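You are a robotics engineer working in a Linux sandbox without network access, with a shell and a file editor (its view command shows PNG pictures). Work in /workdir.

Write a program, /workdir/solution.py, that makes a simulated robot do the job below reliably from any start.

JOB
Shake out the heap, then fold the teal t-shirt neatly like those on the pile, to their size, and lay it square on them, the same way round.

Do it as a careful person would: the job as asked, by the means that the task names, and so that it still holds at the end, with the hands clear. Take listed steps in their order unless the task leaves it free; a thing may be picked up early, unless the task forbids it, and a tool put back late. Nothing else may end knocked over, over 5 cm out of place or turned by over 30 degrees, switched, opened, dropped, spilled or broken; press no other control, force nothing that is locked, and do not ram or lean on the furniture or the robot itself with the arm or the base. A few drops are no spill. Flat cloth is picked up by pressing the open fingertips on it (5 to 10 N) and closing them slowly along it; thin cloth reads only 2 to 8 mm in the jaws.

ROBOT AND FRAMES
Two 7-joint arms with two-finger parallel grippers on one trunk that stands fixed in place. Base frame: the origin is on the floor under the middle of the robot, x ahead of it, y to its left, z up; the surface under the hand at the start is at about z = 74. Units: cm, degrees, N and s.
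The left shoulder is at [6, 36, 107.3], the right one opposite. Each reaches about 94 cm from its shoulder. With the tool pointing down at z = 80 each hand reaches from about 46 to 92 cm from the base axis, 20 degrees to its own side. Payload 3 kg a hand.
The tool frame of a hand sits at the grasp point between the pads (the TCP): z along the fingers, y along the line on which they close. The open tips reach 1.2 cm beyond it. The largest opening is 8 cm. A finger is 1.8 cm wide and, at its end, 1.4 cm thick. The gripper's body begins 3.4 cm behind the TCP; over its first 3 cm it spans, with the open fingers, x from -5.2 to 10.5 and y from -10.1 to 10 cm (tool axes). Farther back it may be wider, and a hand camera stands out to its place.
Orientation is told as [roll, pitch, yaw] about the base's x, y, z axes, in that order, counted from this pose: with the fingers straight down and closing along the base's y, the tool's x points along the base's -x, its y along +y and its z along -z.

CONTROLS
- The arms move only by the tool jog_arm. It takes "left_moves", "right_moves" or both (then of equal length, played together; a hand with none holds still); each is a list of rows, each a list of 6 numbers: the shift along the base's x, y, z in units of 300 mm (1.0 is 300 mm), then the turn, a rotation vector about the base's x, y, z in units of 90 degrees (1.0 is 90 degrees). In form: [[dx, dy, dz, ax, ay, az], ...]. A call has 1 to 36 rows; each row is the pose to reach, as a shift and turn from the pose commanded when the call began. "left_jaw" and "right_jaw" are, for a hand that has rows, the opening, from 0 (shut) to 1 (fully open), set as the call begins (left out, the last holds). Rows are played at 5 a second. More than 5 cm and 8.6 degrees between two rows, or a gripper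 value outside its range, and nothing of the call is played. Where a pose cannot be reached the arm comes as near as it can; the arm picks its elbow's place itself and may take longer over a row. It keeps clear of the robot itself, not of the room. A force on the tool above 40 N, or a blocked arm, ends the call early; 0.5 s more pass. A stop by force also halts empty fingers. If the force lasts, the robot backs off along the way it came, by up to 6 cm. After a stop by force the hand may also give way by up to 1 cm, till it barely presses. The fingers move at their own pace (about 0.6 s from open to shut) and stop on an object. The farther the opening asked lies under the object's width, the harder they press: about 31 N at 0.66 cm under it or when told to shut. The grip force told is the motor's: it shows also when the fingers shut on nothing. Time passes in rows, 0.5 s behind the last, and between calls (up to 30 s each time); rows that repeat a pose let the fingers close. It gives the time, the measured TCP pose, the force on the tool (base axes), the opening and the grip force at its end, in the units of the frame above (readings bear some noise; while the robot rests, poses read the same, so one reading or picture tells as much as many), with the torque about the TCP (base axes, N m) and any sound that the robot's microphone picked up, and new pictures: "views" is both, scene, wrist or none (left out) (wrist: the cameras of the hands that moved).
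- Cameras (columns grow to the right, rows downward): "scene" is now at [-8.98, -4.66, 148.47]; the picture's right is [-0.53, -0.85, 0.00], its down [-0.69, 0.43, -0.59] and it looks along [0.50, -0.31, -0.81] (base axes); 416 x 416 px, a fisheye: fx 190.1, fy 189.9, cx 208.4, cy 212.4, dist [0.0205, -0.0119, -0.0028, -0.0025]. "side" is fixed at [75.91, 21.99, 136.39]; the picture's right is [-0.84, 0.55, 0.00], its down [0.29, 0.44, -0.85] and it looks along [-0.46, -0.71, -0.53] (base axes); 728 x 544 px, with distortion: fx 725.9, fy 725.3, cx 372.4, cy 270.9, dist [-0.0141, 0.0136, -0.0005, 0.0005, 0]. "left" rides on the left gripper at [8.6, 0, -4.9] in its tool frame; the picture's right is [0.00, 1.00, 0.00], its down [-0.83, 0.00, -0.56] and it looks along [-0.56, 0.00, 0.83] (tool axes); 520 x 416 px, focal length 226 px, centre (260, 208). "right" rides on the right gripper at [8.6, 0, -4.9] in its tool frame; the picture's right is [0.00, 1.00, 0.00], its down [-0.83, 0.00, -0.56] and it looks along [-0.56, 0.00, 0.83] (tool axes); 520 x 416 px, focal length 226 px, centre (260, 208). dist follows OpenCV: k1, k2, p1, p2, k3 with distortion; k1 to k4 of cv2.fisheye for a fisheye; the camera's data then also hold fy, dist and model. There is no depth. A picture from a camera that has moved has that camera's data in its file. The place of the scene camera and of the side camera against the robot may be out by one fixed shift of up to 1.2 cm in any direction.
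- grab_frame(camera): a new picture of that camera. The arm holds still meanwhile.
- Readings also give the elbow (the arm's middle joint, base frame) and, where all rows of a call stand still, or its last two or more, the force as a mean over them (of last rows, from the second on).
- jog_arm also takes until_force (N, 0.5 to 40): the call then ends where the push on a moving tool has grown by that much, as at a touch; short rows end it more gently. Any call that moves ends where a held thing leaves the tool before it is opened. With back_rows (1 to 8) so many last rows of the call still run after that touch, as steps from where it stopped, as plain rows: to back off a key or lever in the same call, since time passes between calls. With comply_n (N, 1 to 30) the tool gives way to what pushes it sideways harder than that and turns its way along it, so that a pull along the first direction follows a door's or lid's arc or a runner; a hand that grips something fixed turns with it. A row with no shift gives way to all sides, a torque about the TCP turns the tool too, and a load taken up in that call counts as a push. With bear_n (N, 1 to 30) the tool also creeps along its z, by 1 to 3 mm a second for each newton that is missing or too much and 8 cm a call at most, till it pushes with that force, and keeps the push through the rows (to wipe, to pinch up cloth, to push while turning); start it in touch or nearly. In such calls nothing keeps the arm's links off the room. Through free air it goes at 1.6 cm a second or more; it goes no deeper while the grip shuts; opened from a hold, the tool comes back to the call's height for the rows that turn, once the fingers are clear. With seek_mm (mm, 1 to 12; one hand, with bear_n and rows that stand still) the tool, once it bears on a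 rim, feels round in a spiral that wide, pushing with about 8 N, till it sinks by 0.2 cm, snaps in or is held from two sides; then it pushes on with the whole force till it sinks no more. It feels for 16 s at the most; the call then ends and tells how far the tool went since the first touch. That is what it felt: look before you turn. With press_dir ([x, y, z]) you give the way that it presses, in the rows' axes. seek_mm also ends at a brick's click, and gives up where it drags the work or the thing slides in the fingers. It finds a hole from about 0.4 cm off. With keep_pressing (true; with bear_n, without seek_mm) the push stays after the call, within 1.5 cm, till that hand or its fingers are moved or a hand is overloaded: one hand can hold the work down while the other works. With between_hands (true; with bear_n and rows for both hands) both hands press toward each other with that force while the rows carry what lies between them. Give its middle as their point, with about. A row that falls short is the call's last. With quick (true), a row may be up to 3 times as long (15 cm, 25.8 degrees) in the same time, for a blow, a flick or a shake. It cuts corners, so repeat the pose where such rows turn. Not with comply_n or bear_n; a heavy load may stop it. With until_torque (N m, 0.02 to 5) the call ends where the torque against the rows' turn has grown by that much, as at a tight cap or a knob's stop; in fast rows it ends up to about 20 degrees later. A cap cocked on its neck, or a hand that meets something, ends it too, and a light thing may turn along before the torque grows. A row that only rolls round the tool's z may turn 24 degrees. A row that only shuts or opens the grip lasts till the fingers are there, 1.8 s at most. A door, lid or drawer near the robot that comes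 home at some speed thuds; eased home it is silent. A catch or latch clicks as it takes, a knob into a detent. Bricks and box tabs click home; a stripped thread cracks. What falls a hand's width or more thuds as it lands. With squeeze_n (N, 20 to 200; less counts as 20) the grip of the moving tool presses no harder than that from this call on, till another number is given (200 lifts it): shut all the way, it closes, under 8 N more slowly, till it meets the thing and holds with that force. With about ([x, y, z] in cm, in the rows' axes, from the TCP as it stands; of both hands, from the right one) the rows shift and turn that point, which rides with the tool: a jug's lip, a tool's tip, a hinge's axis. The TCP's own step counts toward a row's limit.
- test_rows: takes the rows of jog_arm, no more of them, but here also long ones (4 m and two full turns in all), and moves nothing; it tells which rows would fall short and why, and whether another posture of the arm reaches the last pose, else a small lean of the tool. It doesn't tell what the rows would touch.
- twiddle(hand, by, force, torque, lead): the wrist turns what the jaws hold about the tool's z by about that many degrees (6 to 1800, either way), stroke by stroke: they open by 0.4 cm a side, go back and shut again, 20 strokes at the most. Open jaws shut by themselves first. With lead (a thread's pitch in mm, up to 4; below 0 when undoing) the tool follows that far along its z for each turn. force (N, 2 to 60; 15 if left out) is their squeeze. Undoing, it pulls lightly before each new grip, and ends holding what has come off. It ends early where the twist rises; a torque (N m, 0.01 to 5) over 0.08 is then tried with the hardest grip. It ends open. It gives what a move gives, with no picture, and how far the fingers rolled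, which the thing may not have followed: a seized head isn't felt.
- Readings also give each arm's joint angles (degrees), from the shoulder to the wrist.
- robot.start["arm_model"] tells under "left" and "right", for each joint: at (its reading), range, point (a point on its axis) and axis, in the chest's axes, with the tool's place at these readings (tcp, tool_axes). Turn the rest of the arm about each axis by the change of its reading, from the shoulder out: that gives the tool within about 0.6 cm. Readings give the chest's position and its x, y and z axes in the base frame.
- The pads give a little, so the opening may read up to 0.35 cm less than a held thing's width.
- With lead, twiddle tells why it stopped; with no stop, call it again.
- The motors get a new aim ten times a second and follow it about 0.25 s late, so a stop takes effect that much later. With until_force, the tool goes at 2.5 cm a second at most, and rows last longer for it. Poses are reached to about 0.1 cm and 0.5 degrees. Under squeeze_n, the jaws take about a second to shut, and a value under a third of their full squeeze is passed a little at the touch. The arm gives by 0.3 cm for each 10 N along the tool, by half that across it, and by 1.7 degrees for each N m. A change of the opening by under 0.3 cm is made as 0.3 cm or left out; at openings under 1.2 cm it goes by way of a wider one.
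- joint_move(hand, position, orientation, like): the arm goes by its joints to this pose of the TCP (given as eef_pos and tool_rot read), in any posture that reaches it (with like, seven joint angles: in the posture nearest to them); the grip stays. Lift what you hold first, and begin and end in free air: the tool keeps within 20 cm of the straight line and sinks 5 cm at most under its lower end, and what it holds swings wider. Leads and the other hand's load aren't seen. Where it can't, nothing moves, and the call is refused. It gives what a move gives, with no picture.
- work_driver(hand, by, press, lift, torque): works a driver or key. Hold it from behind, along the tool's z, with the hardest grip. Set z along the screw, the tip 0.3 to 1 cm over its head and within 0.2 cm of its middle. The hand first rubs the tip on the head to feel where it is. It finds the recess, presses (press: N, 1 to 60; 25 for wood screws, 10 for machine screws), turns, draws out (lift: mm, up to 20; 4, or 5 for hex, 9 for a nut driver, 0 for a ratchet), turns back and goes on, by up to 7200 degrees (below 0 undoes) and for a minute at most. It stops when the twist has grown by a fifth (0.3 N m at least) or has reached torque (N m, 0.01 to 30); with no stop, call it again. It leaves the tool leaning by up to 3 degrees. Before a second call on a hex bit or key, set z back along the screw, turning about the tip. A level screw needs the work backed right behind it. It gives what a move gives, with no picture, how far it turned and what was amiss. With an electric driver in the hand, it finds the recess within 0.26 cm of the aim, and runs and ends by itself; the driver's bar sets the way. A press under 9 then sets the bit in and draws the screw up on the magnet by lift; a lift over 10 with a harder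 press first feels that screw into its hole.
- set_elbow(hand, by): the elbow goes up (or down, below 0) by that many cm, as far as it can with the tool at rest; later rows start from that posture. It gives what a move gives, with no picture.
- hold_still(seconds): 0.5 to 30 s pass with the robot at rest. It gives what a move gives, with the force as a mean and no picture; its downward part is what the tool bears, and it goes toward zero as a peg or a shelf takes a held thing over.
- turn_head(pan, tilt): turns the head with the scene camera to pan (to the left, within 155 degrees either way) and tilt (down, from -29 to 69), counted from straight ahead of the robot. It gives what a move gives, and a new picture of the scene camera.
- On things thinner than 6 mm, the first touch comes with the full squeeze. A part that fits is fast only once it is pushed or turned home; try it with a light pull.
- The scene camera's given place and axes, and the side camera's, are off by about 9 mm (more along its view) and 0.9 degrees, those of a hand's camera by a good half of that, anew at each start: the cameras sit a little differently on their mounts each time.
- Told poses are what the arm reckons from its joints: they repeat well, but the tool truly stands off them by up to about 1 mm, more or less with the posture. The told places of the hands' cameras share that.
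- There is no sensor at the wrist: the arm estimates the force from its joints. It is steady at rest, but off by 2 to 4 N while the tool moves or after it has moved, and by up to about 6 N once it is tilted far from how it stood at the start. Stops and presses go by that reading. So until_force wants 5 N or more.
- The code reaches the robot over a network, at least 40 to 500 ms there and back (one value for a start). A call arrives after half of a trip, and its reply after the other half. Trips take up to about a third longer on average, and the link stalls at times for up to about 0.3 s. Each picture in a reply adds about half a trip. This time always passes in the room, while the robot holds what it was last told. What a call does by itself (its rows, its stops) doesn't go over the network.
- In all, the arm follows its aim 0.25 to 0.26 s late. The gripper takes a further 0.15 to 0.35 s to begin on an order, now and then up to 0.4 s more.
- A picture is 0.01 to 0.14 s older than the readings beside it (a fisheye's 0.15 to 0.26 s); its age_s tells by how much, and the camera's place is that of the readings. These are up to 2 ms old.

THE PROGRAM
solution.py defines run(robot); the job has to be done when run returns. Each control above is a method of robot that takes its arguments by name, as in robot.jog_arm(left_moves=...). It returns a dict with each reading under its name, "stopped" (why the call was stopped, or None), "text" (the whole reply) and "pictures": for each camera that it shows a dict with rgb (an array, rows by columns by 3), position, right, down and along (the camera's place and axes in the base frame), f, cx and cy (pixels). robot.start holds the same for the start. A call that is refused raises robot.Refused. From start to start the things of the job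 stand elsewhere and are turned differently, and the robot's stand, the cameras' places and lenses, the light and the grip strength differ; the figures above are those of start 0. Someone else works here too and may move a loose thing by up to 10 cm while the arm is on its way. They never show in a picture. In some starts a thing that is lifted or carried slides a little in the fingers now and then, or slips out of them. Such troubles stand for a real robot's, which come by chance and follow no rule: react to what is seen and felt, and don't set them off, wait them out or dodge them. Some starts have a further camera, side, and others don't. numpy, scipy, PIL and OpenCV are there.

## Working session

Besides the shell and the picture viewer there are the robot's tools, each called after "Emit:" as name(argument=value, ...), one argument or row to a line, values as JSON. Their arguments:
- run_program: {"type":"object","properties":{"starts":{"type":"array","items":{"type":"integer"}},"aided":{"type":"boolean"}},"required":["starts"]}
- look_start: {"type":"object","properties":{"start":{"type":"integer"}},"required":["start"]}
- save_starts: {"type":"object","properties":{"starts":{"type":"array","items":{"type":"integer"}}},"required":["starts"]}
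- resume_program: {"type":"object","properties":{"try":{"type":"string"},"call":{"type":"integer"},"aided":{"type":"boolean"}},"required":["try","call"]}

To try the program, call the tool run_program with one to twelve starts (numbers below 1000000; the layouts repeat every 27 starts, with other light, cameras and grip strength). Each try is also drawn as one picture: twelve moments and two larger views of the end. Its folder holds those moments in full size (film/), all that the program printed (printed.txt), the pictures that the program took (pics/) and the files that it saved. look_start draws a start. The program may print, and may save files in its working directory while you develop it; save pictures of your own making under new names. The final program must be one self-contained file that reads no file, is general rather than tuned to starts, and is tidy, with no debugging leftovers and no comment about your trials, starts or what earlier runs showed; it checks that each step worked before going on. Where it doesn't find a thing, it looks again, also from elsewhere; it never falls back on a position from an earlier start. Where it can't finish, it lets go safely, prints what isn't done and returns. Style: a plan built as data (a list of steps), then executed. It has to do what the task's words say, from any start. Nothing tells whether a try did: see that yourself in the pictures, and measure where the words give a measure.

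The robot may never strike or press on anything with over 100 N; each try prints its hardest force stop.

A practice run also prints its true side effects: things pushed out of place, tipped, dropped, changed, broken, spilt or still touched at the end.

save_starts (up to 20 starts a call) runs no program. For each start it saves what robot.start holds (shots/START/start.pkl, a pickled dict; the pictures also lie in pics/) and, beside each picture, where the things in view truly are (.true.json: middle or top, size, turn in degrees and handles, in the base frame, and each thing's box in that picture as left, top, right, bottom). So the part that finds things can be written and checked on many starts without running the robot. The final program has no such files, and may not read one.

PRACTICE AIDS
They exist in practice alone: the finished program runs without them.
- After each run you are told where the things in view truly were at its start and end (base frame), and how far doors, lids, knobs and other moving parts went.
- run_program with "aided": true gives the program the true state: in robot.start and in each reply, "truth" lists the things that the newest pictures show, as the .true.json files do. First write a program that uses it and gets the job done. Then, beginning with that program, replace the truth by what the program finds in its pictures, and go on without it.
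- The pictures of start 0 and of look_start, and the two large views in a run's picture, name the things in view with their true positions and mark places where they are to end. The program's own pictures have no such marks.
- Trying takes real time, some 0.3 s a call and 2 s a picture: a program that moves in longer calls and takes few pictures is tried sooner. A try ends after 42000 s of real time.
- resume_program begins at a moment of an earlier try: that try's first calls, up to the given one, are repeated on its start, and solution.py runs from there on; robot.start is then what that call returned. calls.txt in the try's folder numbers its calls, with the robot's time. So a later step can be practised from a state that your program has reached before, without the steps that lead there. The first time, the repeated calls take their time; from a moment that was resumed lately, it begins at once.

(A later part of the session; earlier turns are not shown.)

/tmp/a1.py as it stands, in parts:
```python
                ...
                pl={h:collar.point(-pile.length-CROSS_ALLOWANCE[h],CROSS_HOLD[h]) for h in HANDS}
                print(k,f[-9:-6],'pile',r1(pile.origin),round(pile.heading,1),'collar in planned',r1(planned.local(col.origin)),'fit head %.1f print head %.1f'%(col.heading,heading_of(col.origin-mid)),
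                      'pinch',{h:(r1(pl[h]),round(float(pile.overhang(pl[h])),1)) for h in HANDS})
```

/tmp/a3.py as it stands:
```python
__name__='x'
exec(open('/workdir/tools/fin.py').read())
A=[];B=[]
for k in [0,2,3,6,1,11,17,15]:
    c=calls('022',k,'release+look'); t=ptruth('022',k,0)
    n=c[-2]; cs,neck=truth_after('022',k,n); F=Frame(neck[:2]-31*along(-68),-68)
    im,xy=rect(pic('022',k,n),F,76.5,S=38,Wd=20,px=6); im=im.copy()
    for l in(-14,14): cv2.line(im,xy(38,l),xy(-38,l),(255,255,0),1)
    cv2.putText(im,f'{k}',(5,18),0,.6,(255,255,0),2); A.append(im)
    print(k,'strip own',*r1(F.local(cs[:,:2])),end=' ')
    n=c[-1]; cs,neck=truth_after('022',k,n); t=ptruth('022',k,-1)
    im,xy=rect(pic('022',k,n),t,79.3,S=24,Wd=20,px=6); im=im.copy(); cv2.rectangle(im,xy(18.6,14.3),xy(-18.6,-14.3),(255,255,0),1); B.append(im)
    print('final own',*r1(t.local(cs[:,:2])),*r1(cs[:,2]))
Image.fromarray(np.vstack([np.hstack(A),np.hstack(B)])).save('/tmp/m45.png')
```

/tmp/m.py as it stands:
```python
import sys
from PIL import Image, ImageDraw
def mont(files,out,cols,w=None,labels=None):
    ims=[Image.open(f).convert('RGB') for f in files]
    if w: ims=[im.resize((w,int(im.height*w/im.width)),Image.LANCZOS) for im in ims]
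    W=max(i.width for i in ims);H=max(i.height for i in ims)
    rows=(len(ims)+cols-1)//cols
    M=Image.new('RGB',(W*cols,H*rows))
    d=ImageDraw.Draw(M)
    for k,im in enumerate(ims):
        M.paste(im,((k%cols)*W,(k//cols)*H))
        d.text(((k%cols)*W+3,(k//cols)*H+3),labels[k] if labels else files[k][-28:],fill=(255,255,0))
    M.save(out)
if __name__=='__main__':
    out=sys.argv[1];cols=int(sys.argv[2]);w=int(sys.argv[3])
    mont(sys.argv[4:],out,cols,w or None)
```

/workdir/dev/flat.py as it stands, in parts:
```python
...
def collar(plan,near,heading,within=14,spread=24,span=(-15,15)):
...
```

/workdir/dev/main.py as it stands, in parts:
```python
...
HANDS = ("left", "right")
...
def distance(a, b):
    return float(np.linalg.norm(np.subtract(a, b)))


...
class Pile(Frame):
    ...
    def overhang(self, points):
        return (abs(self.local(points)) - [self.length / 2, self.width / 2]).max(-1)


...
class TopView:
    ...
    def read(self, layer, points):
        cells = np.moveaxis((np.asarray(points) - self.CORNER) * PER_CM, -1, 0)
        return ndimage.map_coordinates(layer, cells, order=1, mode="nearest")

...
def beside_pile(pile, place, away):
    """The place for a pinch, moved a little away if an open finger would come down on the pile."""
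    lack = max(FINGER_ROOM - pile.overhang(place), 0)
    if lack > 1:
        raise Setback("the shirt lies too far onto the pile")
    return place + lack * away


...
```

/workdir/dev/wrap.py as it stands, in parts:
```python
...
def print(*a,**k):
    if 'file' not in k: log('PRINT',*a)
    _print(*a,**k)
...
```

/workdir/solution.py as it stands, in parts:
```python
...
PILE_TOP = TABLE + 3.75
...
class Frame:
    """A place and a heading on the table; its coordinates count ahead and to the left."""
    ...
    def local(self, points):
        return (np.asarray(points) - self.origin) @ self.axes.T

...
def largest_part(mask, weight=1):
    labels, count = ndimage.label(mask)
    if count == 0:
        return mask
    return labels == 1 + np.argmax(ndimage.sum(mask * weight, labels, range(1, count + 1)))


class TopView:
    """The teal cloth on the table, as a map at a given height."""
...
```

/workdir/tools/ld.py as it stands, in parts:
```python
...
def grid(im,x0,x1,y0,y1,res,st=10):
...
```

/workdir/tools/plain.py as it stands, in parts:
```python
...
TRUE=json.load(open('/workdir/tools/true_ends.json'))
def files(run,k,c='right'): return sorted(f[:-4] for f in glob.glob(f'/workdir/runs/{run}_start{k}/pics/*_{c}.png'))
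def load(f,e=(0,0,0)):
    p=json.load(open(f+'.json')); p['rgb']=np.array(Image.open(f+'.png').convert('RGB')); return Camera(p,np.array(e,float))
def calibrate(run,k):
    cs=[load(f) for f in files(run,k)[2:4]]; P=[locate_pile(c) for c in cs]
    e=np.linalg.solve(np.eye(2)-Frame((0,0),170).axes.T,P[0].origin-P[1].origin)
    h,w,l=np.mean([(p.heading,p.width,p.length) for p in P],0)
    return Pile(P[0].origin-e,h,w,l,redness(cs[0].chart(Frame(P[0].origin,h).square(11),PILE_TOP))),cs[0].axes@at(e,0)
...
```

```bash
cd /workdir && cat tools/m.py | head -8; python - <<'EOF'
s=open('/tmp/a1.py').read()
s=s[:s.index("                print(k,f[-9:-6]")]+'''                try: out={h:round(distance(beside_pile(pile,pl[h],collar.ahead),pl[h]),2) for h in HANDS}
                except Setback as x: out=x
                print(k,f[-9:-6],'room %.1f'%pile.overhang(pl['left']),out)
'''
open('/tmp/a3.py','w').write(s)
EOF
python /tmp/a3.py; cat tools/fake2.py | head -50
```

```text
import re,json,sys,glob
from PIL import Image
exec(open('/workdir/dev/main.py').read())
def cam(f):
    p=json.load(open(f+'.json')); p['rgb']=np.array(Image.open(f+'.png').convert('RGB')); return Camera(p)
def logof(run,k): return open(f'/workdir/runs/{run}_start{k}/log.txt').read()
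def calls(run,k,tag): return [int(m.group(1)) for m in re.finditer(r'^#(\d+) '+re.escape(tag),logof(run,k),re.M)]
def pic(run,k,n,c='right'): return cam(f'/workdir/runs/{run}_start{k}/p{n:03d}_{c}')
1000 038 room 9.4 {'left': 0.0, 'right': 0.0}
1001 036 room 7.1 {'left': 0.0, 'right': 0.0}
1002 036 room 6.5 {'left': 0.0, 'right': 0.0}
1003 037 room 9.9 {'left': 0.0, 'right': 0.0}
1004 036 room 7.1 {'left': 0.0, 'right': 0.0}
1005 037 room 6.1 {'left': 0.0, 'right': 0.0}
1006 037 room 6.8 {'left': 0.0, 'right': 0.0}
1007 036 room 6.4 {'left': 0.0, 'right': 0.0}
1007 121 room 6.1 {'left': 0.0, 'right': 0.0}
1007 196 room 4.7 the shirt lies too far onto the pile
1007 242 room 6.6 {'left': 0.0, 'right': 0.0}
1008 036 room 7.5 {'left': 0.0, 'right': 0.0}
1009 036 room 6.1 {'left': 0.0, 'right': 0.0}
1010 036 room 7.4 {'left': 0.0, 'right': 0.0}
1011 036 room 7.6 {'left': 0.0, 'right': 0.0}
import sys,os,pickle; os.makedirs('/tmp/dry',exist_ok=True); os.chdir('/tmp/dry')
k=int(sys.argv[1]); exec(open('/workdir/solution.py').read()); SAVE=False
class Fake:
    class Refused(Exception): pass
    def __init__(s,k): s.start=pickle.load(open(f'/workdir/shots/{k}/start.pkl','rb')); s.st=dict(s.start); s.st['text']=''; s.st['stopped']=None
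    def pic(s,n,c):
        from PIL import Image
        f=f'/workdir/runs/023_start{k}/p{n:03d}_{c}'; p=json.load(open(f+'.json')); p['rgb']=np.array(Image.open(f+'.png')); return p
    def rep(s,views=None):
        r=dict(s.st); r['pictures']={'left':s.pic(1,'left'),'right':s.pic(3 if r['right_eef_pos'][1]>-30 else 1,'right')} if views else {}; return r
    def turn_head(s,**k): return s.rep()
    def joint_move(s,hand,position,orientation,like): s.st[hand+'_eef_pos']=position; s.st[hand+'_tool_rot']=orientation; return s.rep()
    def set_elbow(s,**k): s.st['right_elbow']=[6,-36,140]; return s.rep()
    def jog_arm(s,views=None,quick=False,**k):
        ns={len(k[h+'_moves']) for h in HANDS if h+'_moves' in k}; assert len(ns)==1 and 1<=min(ns)<=36,ns
        for h in HANDS:
            if h+'_moves' in k:
                p0=np.array(s.st[h+'_eef_pos']); Rs=Rotation.from_euler('xyz',s.st[h+'_tool_rot'],degrees=True).as_matrix()@TOOL_DOWN; pp,RR=p0,Rs
                for m in k[h+'_moves']:
                    p=p0+30*np.array(m[:3]); R=Rotation.from_rotvec(np.array(m[3:])*np.pi/2).as_matrix()@Rs
                    assert distance(p,pp)<=(15 if quick else 5) and np.linalg.norm(turn_between(RR,R))<(25.8 if quick else 8.6),(h,p,pp,turn_between(RR,R)); pp,RR=p,R
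                s.st[h+'_eef_pos']=p.round(2).tolist(); s.st[h+'_tool_rot']=Rotation.from_matrix(R@TOOL_DOWN).as_euler('xyz',degrees=True).tolist()
        s.st['t']=round(s.st['t']+.2*min(ns)+.8,1); return s.rep(views)
run(Fake(k))
```

```bash
cd /workdir && cp dev/main.py dev/main_037.py && cmp solution.py dev/main_037.py && python -c "import ast;ast.parse(open('solution.py').read());print('ok')"
```

```text
ok
```

Emit:
run_program(
  starts=[1012,1013,1014,1015,1016,1017,1018,1019,1020,1021,1022,1023],
)

```text
start 1012: the program ran to its end; ended at 152 s after 49 calls; force stops 0; side effects: none; picture: runs/037_start1012/film.png
truly, at the start (base frame, cm): teal t-shirt middle [58.0, -39.7, 78.4], its own corners (two of the hem, then the upper outer ends) [[48.6, -40.5, 74.4], [59.1, -37.9, 74.2], [50.0, -52.3, 75.2], [51.1, -33.8, 74.1]], the middle of its top edge [68.9, -42.9, 74.5], 12% lying open; folded teal t-shirt middle [44.2, -8.2, 76.9], turned -93.0 degrees; folded teal t-shirt middle [45.9, -8.3, 74.9], turned -96.0 degrees; purple patch plug middle [56.5, 31.4, 74.6], turned 90.0 degrees
truly, at the end (base frame, cm): teal t-shirt middle [42.6, -8.4, 79.0], its own corners (two of the hem, then the upper outer ends) [[55.6, -6.8, 78.1], [54.5, -13.1, 78.9], [51.2, -3.1, 78.9], [45.4, -13.8, 78.0]], the middle of its top edge [60.8, -8.8, 78.1], 29% lying open; folded teal t-shirt middle [44.2, -8.2, 76.9], turned -93.0 degrees; folded teal t-shirt middle [45.9, -8.3, 74.9], turned -96.0 degrees
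The shirt lies folded on the pile.

start 1013: the program ran to its end; ended at 156 s after 49 calls; force stops 0; side effects: none; picture: runs/037_start1013/film.png
truly, at the start (base frame, cm): teal t-shirt middle [58.0, -39.7, 78.4], its own corners (two of the hem, then the upper outer ends) [[48.6, -40.5, 74.4], [59.1, -37.9, 74.2], [50.0, -52.3, 75.2], [51.1, -33.8, 74.1]], the middle of its top edge [68.9, -42.9, 74.5], 12% lying open; folded teal t-shirt middle [54.0, -10.8, 76.9], turned -95.0 degrees; folded teal t-shirt middle [55.7, -11.1, 74.9], turned -98.0 degrees
truly, at the end (base frame, cm): teal t-shirt middle [52.9, -10.8, 79.1], its own corners (two of the hem, then the upper outer ends) [[66.3, -11.0, 78.1], [64.5, -15.6, 78.4], [60.5, -5.1, 78.9], [56.4, -15.9, 78.0]], the middle of its top edge [70.9, -12.1, 78.1], 28% lying open; folded teal t-shirt middle [54.1, -10.8, 76.9], turned -95.0 degrees; folded teal t-shirt middle [55.7, -11.1, 74.9], turned -98.0 degrees
The shirt lies folded on the pile.

start 1014: the program ran to its end; ended at 169 s after 49 calls; force stops 0; side effects: none; picture: runs/037_start1014/film.png
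truly, at the start (base frame, cm): teal t-shirt middle [58.0, -39.7, 78.4], its own corners (two of the hem, then the upper outer ends) [[48.6, -40.5, 74.4], [59.1, -37.9, 74.2], [50.0, -52.3, 75.2], [51.1, -33.8, 74.1]], the middle of its top edge [68.9, -42.9, 74.5], 12% lying open; folded teal t-shirt middle [49.7, -12.7, 76.9], turned -86.0 degrees; folded teal t-shirt middle [51.2, -11.8, 74.9], turned -88.0 degrees
truly, at the end (base frame, cm): teal t-shirt middle [48.0, -13.0, 79.0], its own corners (two of the hem, then the upper outer ends) [[62.7, -6.7, 78.0], [58.8, -15.4, 78.7], [55.0, -6.6, 78.8], [53.2, -18.1, 78.0]], the middle of its top edge [65.1, -11.6, 78.1], 28% lying open; folded teal t-shirt middle [49.7, -12.7, 76.9], turned -86.0 degrees; folded teal t-shirt middle [51.2, -11.8, 74.9], turned -88.0 degrees
The shirt lies folded on the pile.

start 1015: the program ran to its end; ended at 156 s after 49 calls; force stops 0; side effects: none; picture: runs/037_start1015/film.png
truly, at the start (base frame, cm): teal t-shirt middle [58.0, -39.7, 78.4], its own corners (two of the hem, then the upper outer ends) [[48.6, -40.5, 74.4], [59.1, -37.9, 74.2], [50.0, -52.3, 75.2], [51.1, -33.8, 74.1]], the middle of its top edge [68.9, -42.9, 74.5], 12% lying open; folded teal t-shirt middle [48.5, -6.5, 76.9], turned -91.0 degrees; folded teal t-shirt middle [50.2, -6.2, 74.9], turned -93.0 degrees
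truly, at the end (base frame, cm): teal t-shirt middle [47.0, -6.5, 79.1], its own corners (two of the hem, then the upper outer ends) [[59.7, -6.7, 78.1], [58.9, -12.4, 78.4], [53.6, -0.7, 79.0], [52.5, -12.3, 78.0]], the middle of its top edge [64.3, -6.0, 78.1], 27% lying open; folded teal t-shirt middle [48.5, -6.5, 76.9], turned -91.0 degrees; folded teal t-shirt middle [50.2, -6.2, 74.9], turned -93.0 degrees
The shirt lies folded on the pile.

start 1016: the program ran to its end; ended at 155 s after 49 calls; force stops 0; side effects: none; picture: runs/037_start1016/film.png
truly, at the start (base frame, cm): teal t-shirt middle [58.0, -39.7, 78.4], its own corners (two of the hem, then the upper outer ends) [[48.6, -40.5, 74.4], [59.1, -37.9, 74.2], [50.0, -52.3, 75.2], [51.1, -33.8, 74.1]], the middle of its top edge [68.9, -42.9, 74.5], 12% lying open; folded teal t-shirt middle [57.9, -9.8, 76.9], turned -99.0 degrees; folded teal t-shirt middle [59.5, -9.8, 74.9], turned -101.0 degrees
truly, at the end (base frame, cm): teal t-shirt middle [55.6, -9.3, 79.0], its own corners (two of the hem, then the upper outer ends) [[69.5, -8.7, 78.1], [67.9, -14.6, 79.1], [64.9, -5.1, 78.9], [57.7, -15.7, 78.0]], the middle of its top edge [73.6, -11.1, 78.1], 28% lying open; folded teal t-shirt middle [57.9, -9.8, 76.9], turned -99.0 degrees; folded teal t-shirt middle [59.5, -9.8, 74.9], turned -101.0 degrees
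The shirt lies folded on the pile.

start 1017: the program ran to its end; ended at 149 s after 49 calls; force stops 0; side effects: none; picture: runs/037_start1017/film.png
truly, at the start (base frame, cm): teal t-shirt middle [58.0, -39.7, 78.4], its own corners (two of the hem, then the upper outer ends) [[48.6, -40.5, 74.4], [59.1, -37.9, 74.2], [50.0, -52.3, 75.2], [51.1, -33.8, 74.1]], the middle of its top edge [68.9, -42.9, 74.5], 12% lying open; folded teal t-shirt middle [50.5, -7.0, 76.9], turned -91.0 degrees; folded teal t-shirt middle [52.2, -6.9, 74.9], turned -94.0 degrees
truly, at the end (base frame, cm): teal t-shirt middle [48.8, -7.1, 79.2], its own corners (two of the hem, then the upper outer ends) [[61.8, -8.7, 78.1], [62.5, -11.8, 78.1], [55.0, -1.2, 78.9], [53.1, -14.2, 78.0]], the middle of its top edge [66.1, -6.8, 78.1], 27% lying open; folded teal t-shirt middle [50.5, -7.0, 76.9], turned -91.0 degrees; folded teal t-shirt middle [52.2, -6.9, 74.9], turned -94.0 degrees
The shirt lies folded on the pile.

start 1018: the program ran to its end; ended at 154 s after 49 calls; force stops 0; side effects: none; picture: runs/037_start1018/film.png
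truly, at the start (base frame, cm): teal t-shirt middle [58.0, -39.7, 78.4], its own corners (two of the hem, then the upper outer ends) [[48.6, -40.5, 74.4], [59.1, -37.9, 74.2], [50.0, -52.3, 75.2], [51.1, -33.8, 74.1]], the middle of its top edge [68.9, -42.9, 74.5], 12% lying open; folded teal t-shirt middle [43.1, -13.4, 76.9], turned -85.0 degrees; folded teal t-shirt middle [44.6, -12.4, 74.9], turned -87.0 degrees
truly, at the end (base frame, cm): teal t-shirt middle [41.5, -13.3, 79.1], its own corners (two of the hem, then the upper outer ends) [[54.5, -9.2, 78.1], [54.5, -17.3, 78.9], [48.4, -7.4, 78.9], [46.1, -18.0, 78.0]], the middle of its top edge [59.0, -11.9, 78.1], 29% lying open; folded teal t-shirt middle [43.2, -13.4, 76.9], turned -85.0 degrees; folded teal t-shirt middle [44.6, -12.4, 74.9], turned -87.0 degrees
The shirt lies folded on the pile.

start 1019: the program ran to its end; ended at 164 s after 49 calls; force stops 0; side effects: none; picture: runs/037_start1019/film.png
truly, at the start (base frame, cm): teal t-shirt middle [58.0, -39.7, 78.4], its own corners (two of the hem, then the upper outer ends) [[48.6, -40.5, 74.4], [59.1, -37.9, 74.2], [50.0, -52.3, 75.2], [51.1, -33.8, 74.1]], the middle of its top edge [68.9, -42.9, 74.5], 12% lying open; folded teal t-shirt middle [45.3, -7.4, 76.9], turned -92.0 degrees; folded teal t-shirt middle [47.0, -7.4, 74.9], turned -95.0 degrees
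truly, at the end (base frame, cm): teal t-shirt middle [44.4, -7.6, 79.1], its own corners (two of the hem, then the upper outer ends) [[57.0, -6.2, 78.2], [54.7, -14.0, 78.4], [51.3, -2.1, 78.9], [51.0, -13.1, 78.0]], the middle of its top edge [62.1, -9.0, 78.1], 29% lying open; folded teal t-shirt middle [45.3, -7.4, 76.9], turned -92.0 degrees; folded teal t-shirt middle [47.0, -7.4, 74.9], turned -95.0 degrees
The shirt lies folded on the pile.

start 1020: the program ran to its end; ended at 152 s after 49 calls; force stops 0; side effects: none; picture: runs/037_start1020/film.png
truly, at the start (base frame, cm): teal t-shirt middle [58.0, -39.7, 78.4], its own corners (two of the hem, then the upper outer ends) [[48.6, -40.5, 74.4], [59.1, -37.9, 74.2], [50.0, -52.3, 75.2], [51.1, -33.8, 74.1]], the middle of its top edge [68.9, -42.9, 74.5], 12% lying open; folded teal t-shirt middle [49.9, -7.7, 76.9], turned -90.0 degrees; folded teal t-shirt middle [51.6, -7.3, 74.9], turned -92.0 degrees
truly, at the end (base frame, cm): teal t-shirt middle [47.9, -8.0, 79.2], its own corners (two of the hem, then the upper outer ends) [[60.8, -6.2, 78.0], [59.9, -11.7, 79.0], [54.8, -2.4, 78.9], [53.1, -14.0, 78.0]], the middle of its top edge [65.9, -7.4, 78.1], 28% lying open; folded teal t-shirt middle [49.9, -7.7, 76.9], turned -90.0 degrees; folded teal t-shirt middle [51.6, -7.3, 74.9], turned -92.0 degrees
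The shirt lies folded on the pile.

start 1021: the program ran to its end; ended at 158 s after 49 calls; force stops 0; side effects: none; picture: runs/037_start1021/film.png
truly, at the start (base frame, cm): teal t-shirt middle [58.0, -39.7, 78.4], its own corners (two of the hem, then the upper outer ends) [[48.6, -40.5, 74.4], [59.1, -37.9, 74.2], [50.0, -52.3, 75.2], [51.1, -33.8, 74.1]], the middle of its top edge [68.9, -42.9, 74.5], 12% lying open; folded teal t-shirt middle [46.4, -8.2, 76.9], turned -83.0 degrees; folded teal t-shirt middle [47.8, -7.0, 74.9], turned -86.0 degrees
truly, at the end (base frame, cm): teal t-shirt middle [45.2, -8.5, 79.1], its own corners (two of the hem, then the upper outer ends) [[56.8, -5.9, 78.1], [51.8, -15.2, 79.6], [52.2, -2.2, 78.9], [52.3, -12.8, 78.0]], the middle of its top edge [63.3, -7.1, 78.1], 29% lying open; folded teal t-shirt middle [46.4, -8.2, 76.9], turned -83.0 degrees; folded teal t-shirt middle [47.8, -7.0, 74.9], turned -86.0 degrees
The shirt lies folded on the pile.

start 1022: the program ran to its end; ended at 160 s after 49 calls; force stops 0; side effects: none; picture: runs/037_start1022/film.png
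truly, at the start (base frame, cm): teal t-shirt middle [58.0, -39.7, 78.4], its own corners (two of the hem, then the upper outer ends) [[48.6, -40.5, 74.4], [59.1, -37.9, 74.2], [50.0, -52.3, 75.2], [51.1, -33.8, 74.1]], the middle of its top edge [68.9, -42.9, 74.5], 12% lying open; folded teal t-shirt middle [57.3, -11.9, 76.9], turned -84.0 degrees; folded teal t-shirt middle [58.8, -10.7, 74.9], turned -87.0 degrees
truly, at the end (base frame, cm): teal t-shirt middle [55.5, -12.5, 79.0], its own corners (two of the hem, then the upper outer ends) [[69.5, -7.2, 78.1], [68.5, -16.6, 79.0], [61.5, -6.6, 79.0], [58.9, -16.6, 78.0]], the middle of its top edge [72.9, -10.8, 78.1], 29% lying open; folded teal t-shirt middle [57.4, -11.9, 76.9], turned -84.0 degrees; folded teal t-shirt middle [58.8, -10.7, 74.9], turned -87.0 degrees
The shirt lies folded on the pile.

start 1023: the program ran to its end; ended at 155 s after 50 calls; force stops 0; side effects: none; picture: runs/037_start1023/film.png
truly, at the start (base frame, cm): teal t-shirt middle [58.0, -39.7, 78.4], its own corners (two of the hem, then the upper outer ends) [[48.6, -40.5, 74.4], [59.1, -37.9, 74.2], [50.0, -52.3, 75.2], [51.1, -33.8, 74.1]], the middle of its top edge [68.9, -42.9, 74.5], 12% lying open; folded teal t-shirt middle [52.2, -10.1, 76.9], turned -95.0 degrees; folded teal t-shirt middle [53.8, -10.4, 74.9], turned -97.0 degrees
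truly, at the end (base frame, cm): teal t-shirt middle [50.9, -10.0, 79.1], its own corners (two of the hem, then the upper outer ends) [[63.0, -12.2, 78.1], [62.2, -18.8, 79.2], [58.3, -7.7, 78.9], [55.8, -15.9, 78.0]], the middle of its top edge [68.6, -12.0, 78.1], 29% lying open; folded teal t-shirt middle [52.2, -10.1, 76.9], turned -95.0 degrees; folded teal t-shirt middle [53.8, -10.4, 74.9], turned -97.0 degrees
The shirt lies folded on the pile.
```

```bash
cd /workdir && python - <<'EOF'
import json
T=json.load(open('tools/true_ends.json'))
new={1012:([44.2,-8.2,-93],[60.8,-8.8]),1013:([54.1,-10.8,-95],[70.9,-12.1]),1014:([49.7,-12.7,-86],[65.1,-11.6]),1015:([48.5,-6.5,-91],[64.3,-6.0]),
1016:([57.9,-9.8,-99],[73.6,-11.1]),1017:([50.5,-7.0,-91],[66.1,-6.8]),1018:([43.2,-13.4,-85],[59.0,-11.9]),1019:([45.3,-7.4,-92],[62.1,-9.0]),
1020:([49.9,-7.7,-90],[65.9,-7.4]),1021:([46.4,-8.2,-83],[63.3,-7.1]),1022:([57.4,-11.9,-84],[72.9,-10.8]),1023:([52.2,-10.1,-95],[68.6,-12.0])}
for k,(p,n) in new.items(): T[str(k)]={'pile':p,'neck':n}
json.dump(T,open('tools/true_ends.json','w'))
EOF
python tools/plain.py 037 /tmp/n24.png $(seq 1012 1023); for k in $(seq 1012 1023); do cat runs/037_start$k/printed.txt; done | sort | uniq -c
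```

```text
1012 along -17.9..18.0 across -14.7..14.6 edges -14.6/14.3 -14.6/14.2 -14.5/13.5 | neck [16.6, 0.3] turn 1 | over 0.7 crease 0.1
1013 along -17.7..18.1 across -14.1..13.9 edges -13.7/13.4 -13.5/13.9 -14.1/13.1 | neck [16.8, 0.2] turn 1 | over 0.2 crease 0.4
1014 along -18.2..16.8 across -14.2..14.0 edges -13.9/13.7 -14.1/13.7 -14.1/14.0 | neck [15.4, 0.0] turn 1 | over 0.4 crease 0.1
1015 along -18.2..17.1 across -13.9..13.4 edges -13.0/12.8 -13.5/13.0 -13.8/13.2 | neck [15.8, 0.8] turn 0 | over 0.5 crease 0.9
1016 along -19.8..16.8 across -13.8..14.1 edges -13.6/13.3 -13.6/14.0 -13.7/14.0 | neck [15.7, 1.2] turn 4 | over 1.7 crease 0.0
1017 along -17.9..16.4 across -13.6..12.8 edges -12.5/12.5 -13.0/12.5 -13.6/12.2 | neck [15.6, 0.5] turn -1 | over 0.8 crease 0.0
1018 along -17.4..17.3 across -14.1..14.8 edges -13.2/13.9 -13.7/14.2 -14.1/13.8 | neck [15.9, 0.1] turn 1 | over 0.7 crease 0.0
1019 along -18.4..18.3 across -14.5..13.7 edges -13.3/13.2 -13.9/13.7 -14.5/13.3 | neck [16.8, -1.0] turn -2 | over 0.7 crease 0.9
1020 along -18.4..17.6 across -14.1..13.4 edges -13.8/12.9 -13.6/13.4 -13.8/13.4 | neck [16.0, 0.3] turn 0 | over 0.5 crease 0.1
1021 along -18.2..18.0 across -15.0..14.1 edges -14.2/13.5 -14.2/14.1 -14.8/13.7 | neck [16.9, -1.0] turn -1 | over 0.8 crease 1.4
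1022 along -17.9..16.7 across -14.7..14.1 edges -14.2/13.9 -14.4/13.7 -14.3/13.6 | neck [15.5, -0.5] turn 2 | over 1.0 crease 0.9
1023 along -17.5..18.1 across -15.0..14.6 edges -13.9/14.5 -13.7/14.2 -15.0/13.6 | neck [16.5, -0.5] turn -3 | over 0.8 crease 0.0
     12 The shirt lies folded on the pile.
```

View /tmp/n24.png

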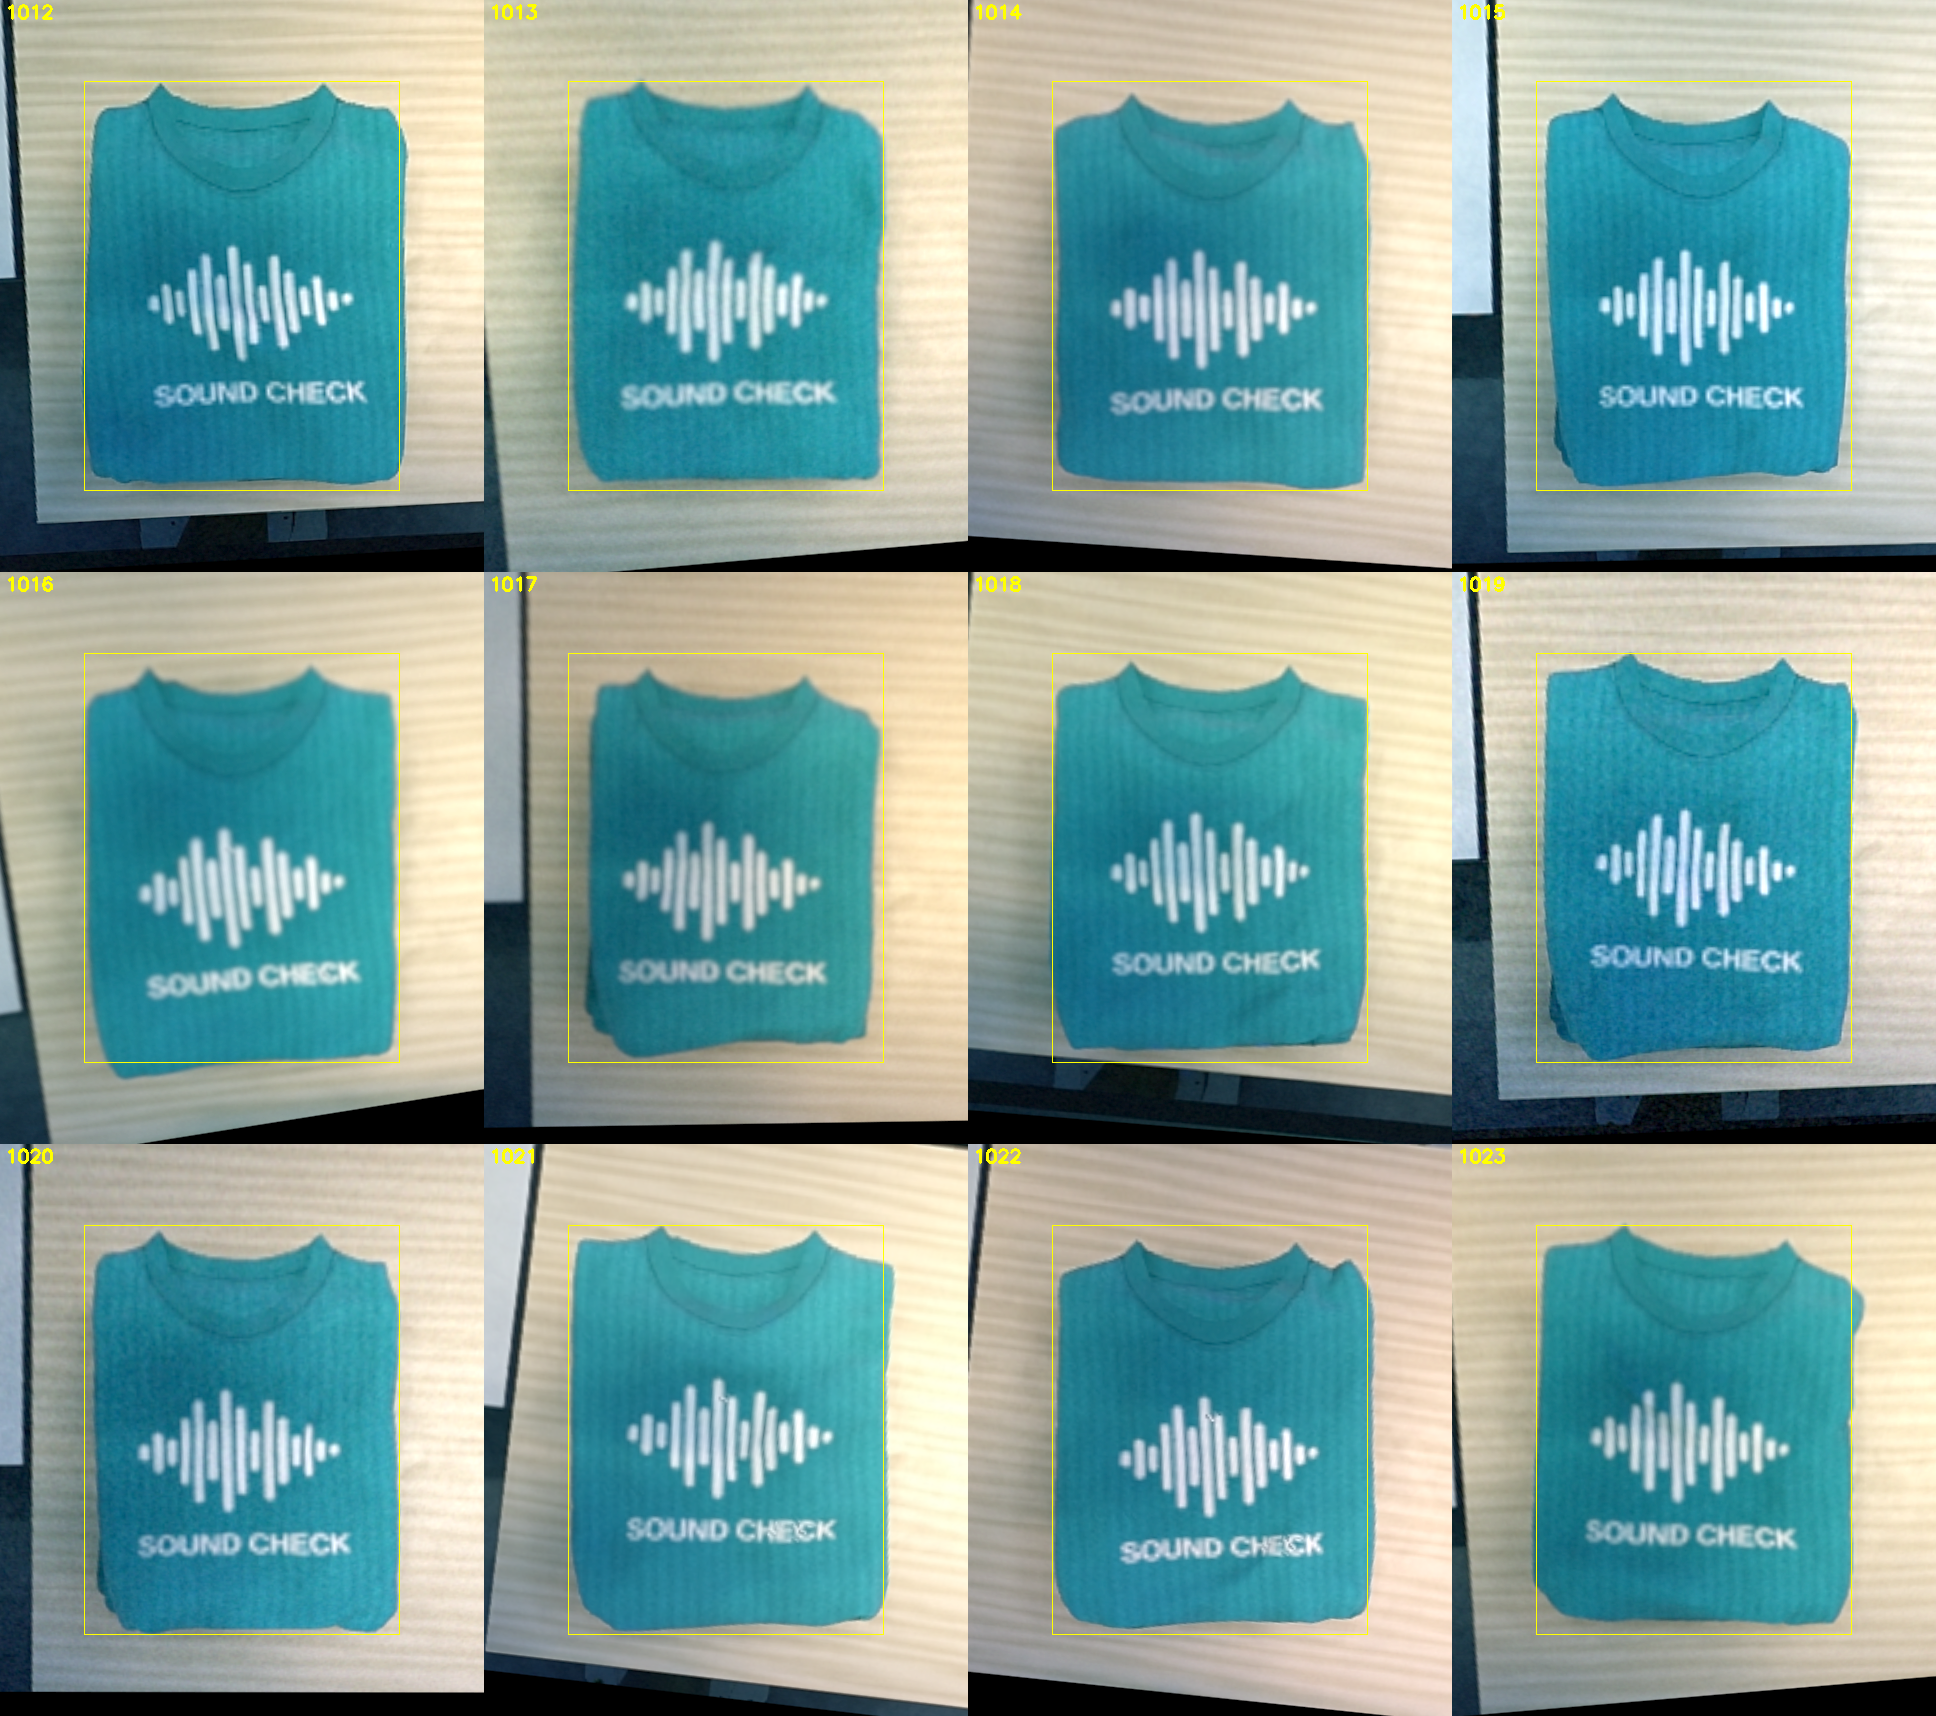

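View /workdir/runs/037_start1016/film.png

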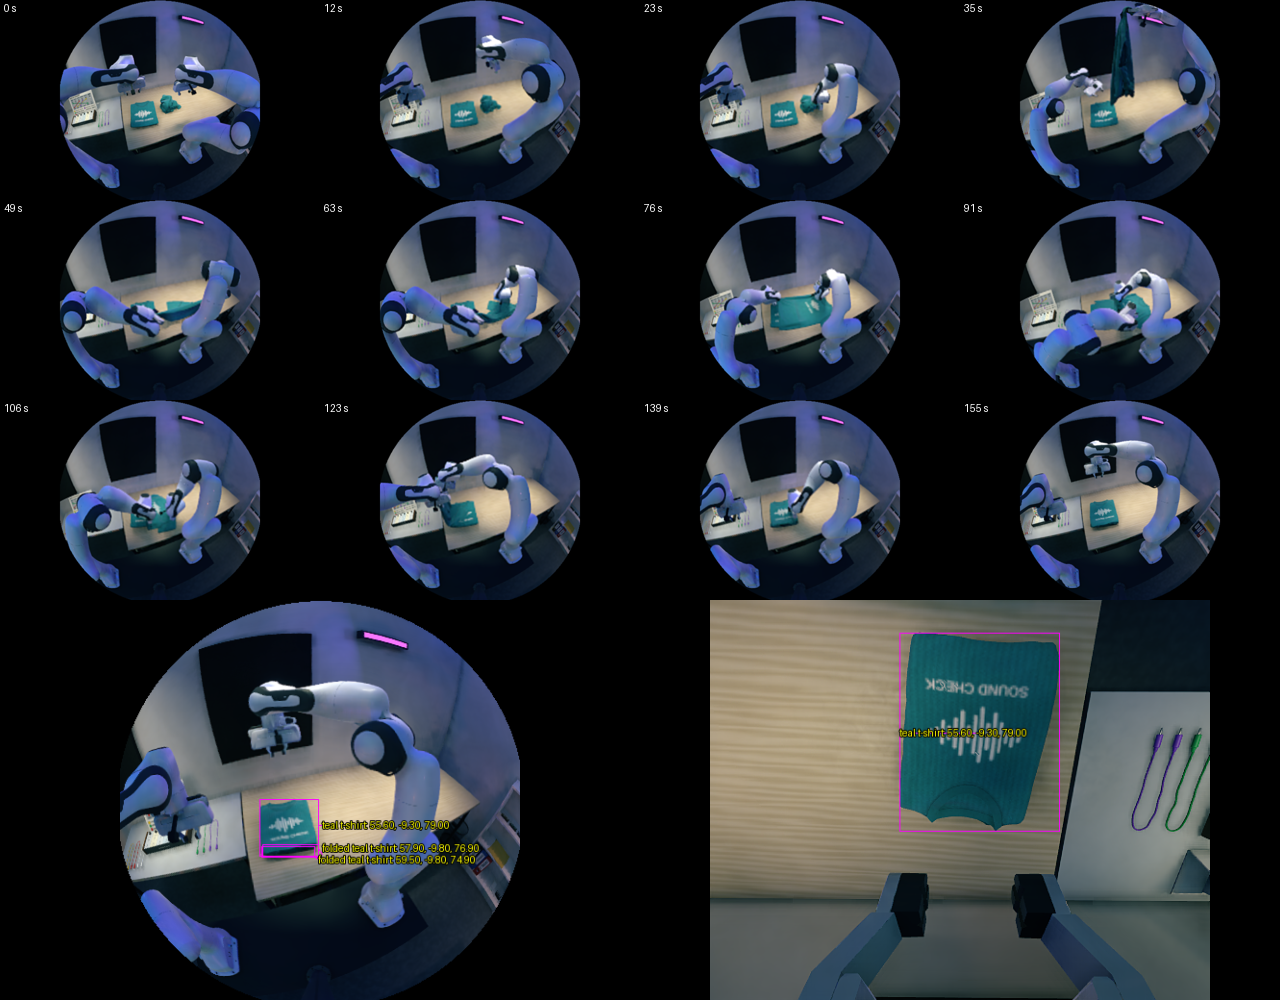

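```bash
cd /workdir && cat > /tmp/a4.py <<'EOF'
import sys
sys.argv=['x']
exec(open('/workdir/tools/plain.py').read().split("if __name__=='__main__'")[0])
def extent(c,t,z):
    v=TopView(c,z); m=v.mask&(abs(t.local(v.grid))<[24,17.5]).all(-1); o=t.local(v.grid[largest_part(m)])
    mid=o[abs(o[:,0])<13]; rows=[mid[abs(mid[:,0]-a)<.3,1] for a in range(-12,13,2)]
    return np.array([o[:,0].min(),o[:,0].max(),np.median([r.min() for r in rows]),np.median([r.max() for r in rows])])
for k in range(1012,1024):
    pile,e=calibrate('037',k); T=TRUE[str(k)]; t=Frame(T['pile'][:2],T['pile'][2]+90)
    fs=files('037',k)
    a=np.mean([extent(load(f,e),t,PILE_TOP-0.7) for f in fs[2:4]],0)
    for z in (79,):
        b=extent(load(fs[-1],e),t,z)
        print(k,'pile',a.round(1),'%.1f x %.1f'%(a[1]-a[0],a[3]-a[2]),'(program: %.1f x %.1f)'%(pile.length,pile.width),'| shirt',b.round(1),'%.1f x %.1f'%(b[1]-b[0],b[3]-b[2]),'| edge off',abs(b-a).max().round(1))
EOF
python /tmp/a4.py; python - <<'EOF'
import json,glob
f=sorted(glob.glob('/workdir/shots/0/**/*scene*.true.json',recursive=True))[0]
print(open(f).read()[:1500])
EOF
cmp solution.py dev/main_037.py && cmp solution.py runs/037_start1012/solution.py && echo "solution.py is the version tried"; grep -nE "open\(|truth|pickle|json|start [0-9]|trial" solution.py
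```

```text
1012 pile [-18.3  17.7 -13.9  13.9] 36.0 x 27.8 (program: 36.5 x 28.1) | shirt [-18.2  18.5 -14.8  14.5] 36.7 x 29.3 | edge off 0.9
1013 pile [-18.5  17.5 -13.8  14. ] 36.0 x 27.7 (program: 36.4 x 28.0) | shirt [-18.   18.5 -13.9  14. ] 36.5 x 27.9 | edge off 1.1
1014 pile [-18.2  17.2 -13.8  13.7] 35.5 x 27.5 (program: 36.0 x 27.7) | shirt [-18.5  17.3 -14.3  14.1] 35.9 x 28.4 | edge off 0.6
1015 pile [-17.8  17.  -13.4  13.6] 34.9 x 27.0 (program: 35.6 x 27.1) | shirt [-18.4  17.6 -13.9  13.5] 36.0 x 27.4 | edge off 0.6
1016 pile [-18.2  17.4 -13.6  14. ] 35.6 x 27.5 (program: 36.0 x 27.7) | shirt [-20.2  17.3 -13.8  14.4] 37.5 x 28.2 | edge off 1.9
1017 pile [-17.4  17.  -13.3  13.2] 34.4 x 26.5 (program: 34.8 x 26.9) | shirt [-18.2  16.9 -13.3  12.7] 35.0 x 26.0 | edge off 0.7
1018 pile [-18.   17.4 -13.5  13.7] 35.3 x 27.2 (program: 35.8 x 27.7) | shirt [-17.7  17.8 -14.1  14.6] 35.5 x 28.8 | edge off 0.9
1019 pile [-18.   17.4 -13.6  13.7] 35.4 x 27.3 (program: 36.0 x 27.6) | shirt [-18.6  18.8 -14.3  13.8] 37.4 x 28.0 | edge off 1.4
1020 pile [-17.9  17.6 -13.7  13.8] 35.5 x 27.5 (program: 36.0 x 27.7) | shirt [-18.6  18.1 -14.   13.7] 36.8 x 27.8 | edge off 0.8
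1021 pile [-18.3  17.3 -13.8  13.8] 35.6 x 27.6 (program: 36.1 x 27.8) | shirt [-18.5  18.5 -14.7  14.3] 37.1 x 29.0 | edge off 1.3
1022 pile [-18.   17.3 -13.6  13.6] 35.3 x 27.2 (program: 35.7 x 27.5) | shirt [-18.2  17.2 -14.8  14.2] 35.4 x 28.9 | edge off 1.2
1023 pile [-18.2  17.4 -13.7  13.7] 35.7 x 27.4 (program: 36.1 x 27.9) | shirt [-17.8  18.6 -14.3  14.4] 36.3 x 28.8 | edge off 1.1
{"time_s": 0.0, "things": [{"name": "teal t-shirt", "centre": [58.0, -39.7, 78.4], "corners": [[48.9, -32.6, 74.3], [51.4, -54.3, 74.7], [68.9, -46.9, 75.0], [64.3, -32.2, 80.1]], "top_z": 88.4, "own_corners": [[48.6, -40.5, 74.4], [59.1, -37.9, 74.2], [50.0, -52.3, 75.2], [51.1, -33.8, 74.1]], "lies_open": 0.12, "neck": [68.9, -42.9, 74.5], "box": [177, 156, 225, 195]}, {"name": "folded teal t-shirt", "centre": [53.8, -6.5, 76.9], "size": [28.6, 37.2, 2.0], "yaw": -87.0, "tilt": 0, "foot_top_z": [76.0, 77.9], "box": [111, 179, 185, 249]}, {"name": "folded teal t-shirt", "centre": [55.4, -5.8, 74.9], "size": [28.6, 37.2, 2.0], "yaw": -90.0, "tilt": 0, "foot_top_z": [73.6, 76.2], "box": [116, 216, 182, 250]}]}
solution.py is the version tried
```

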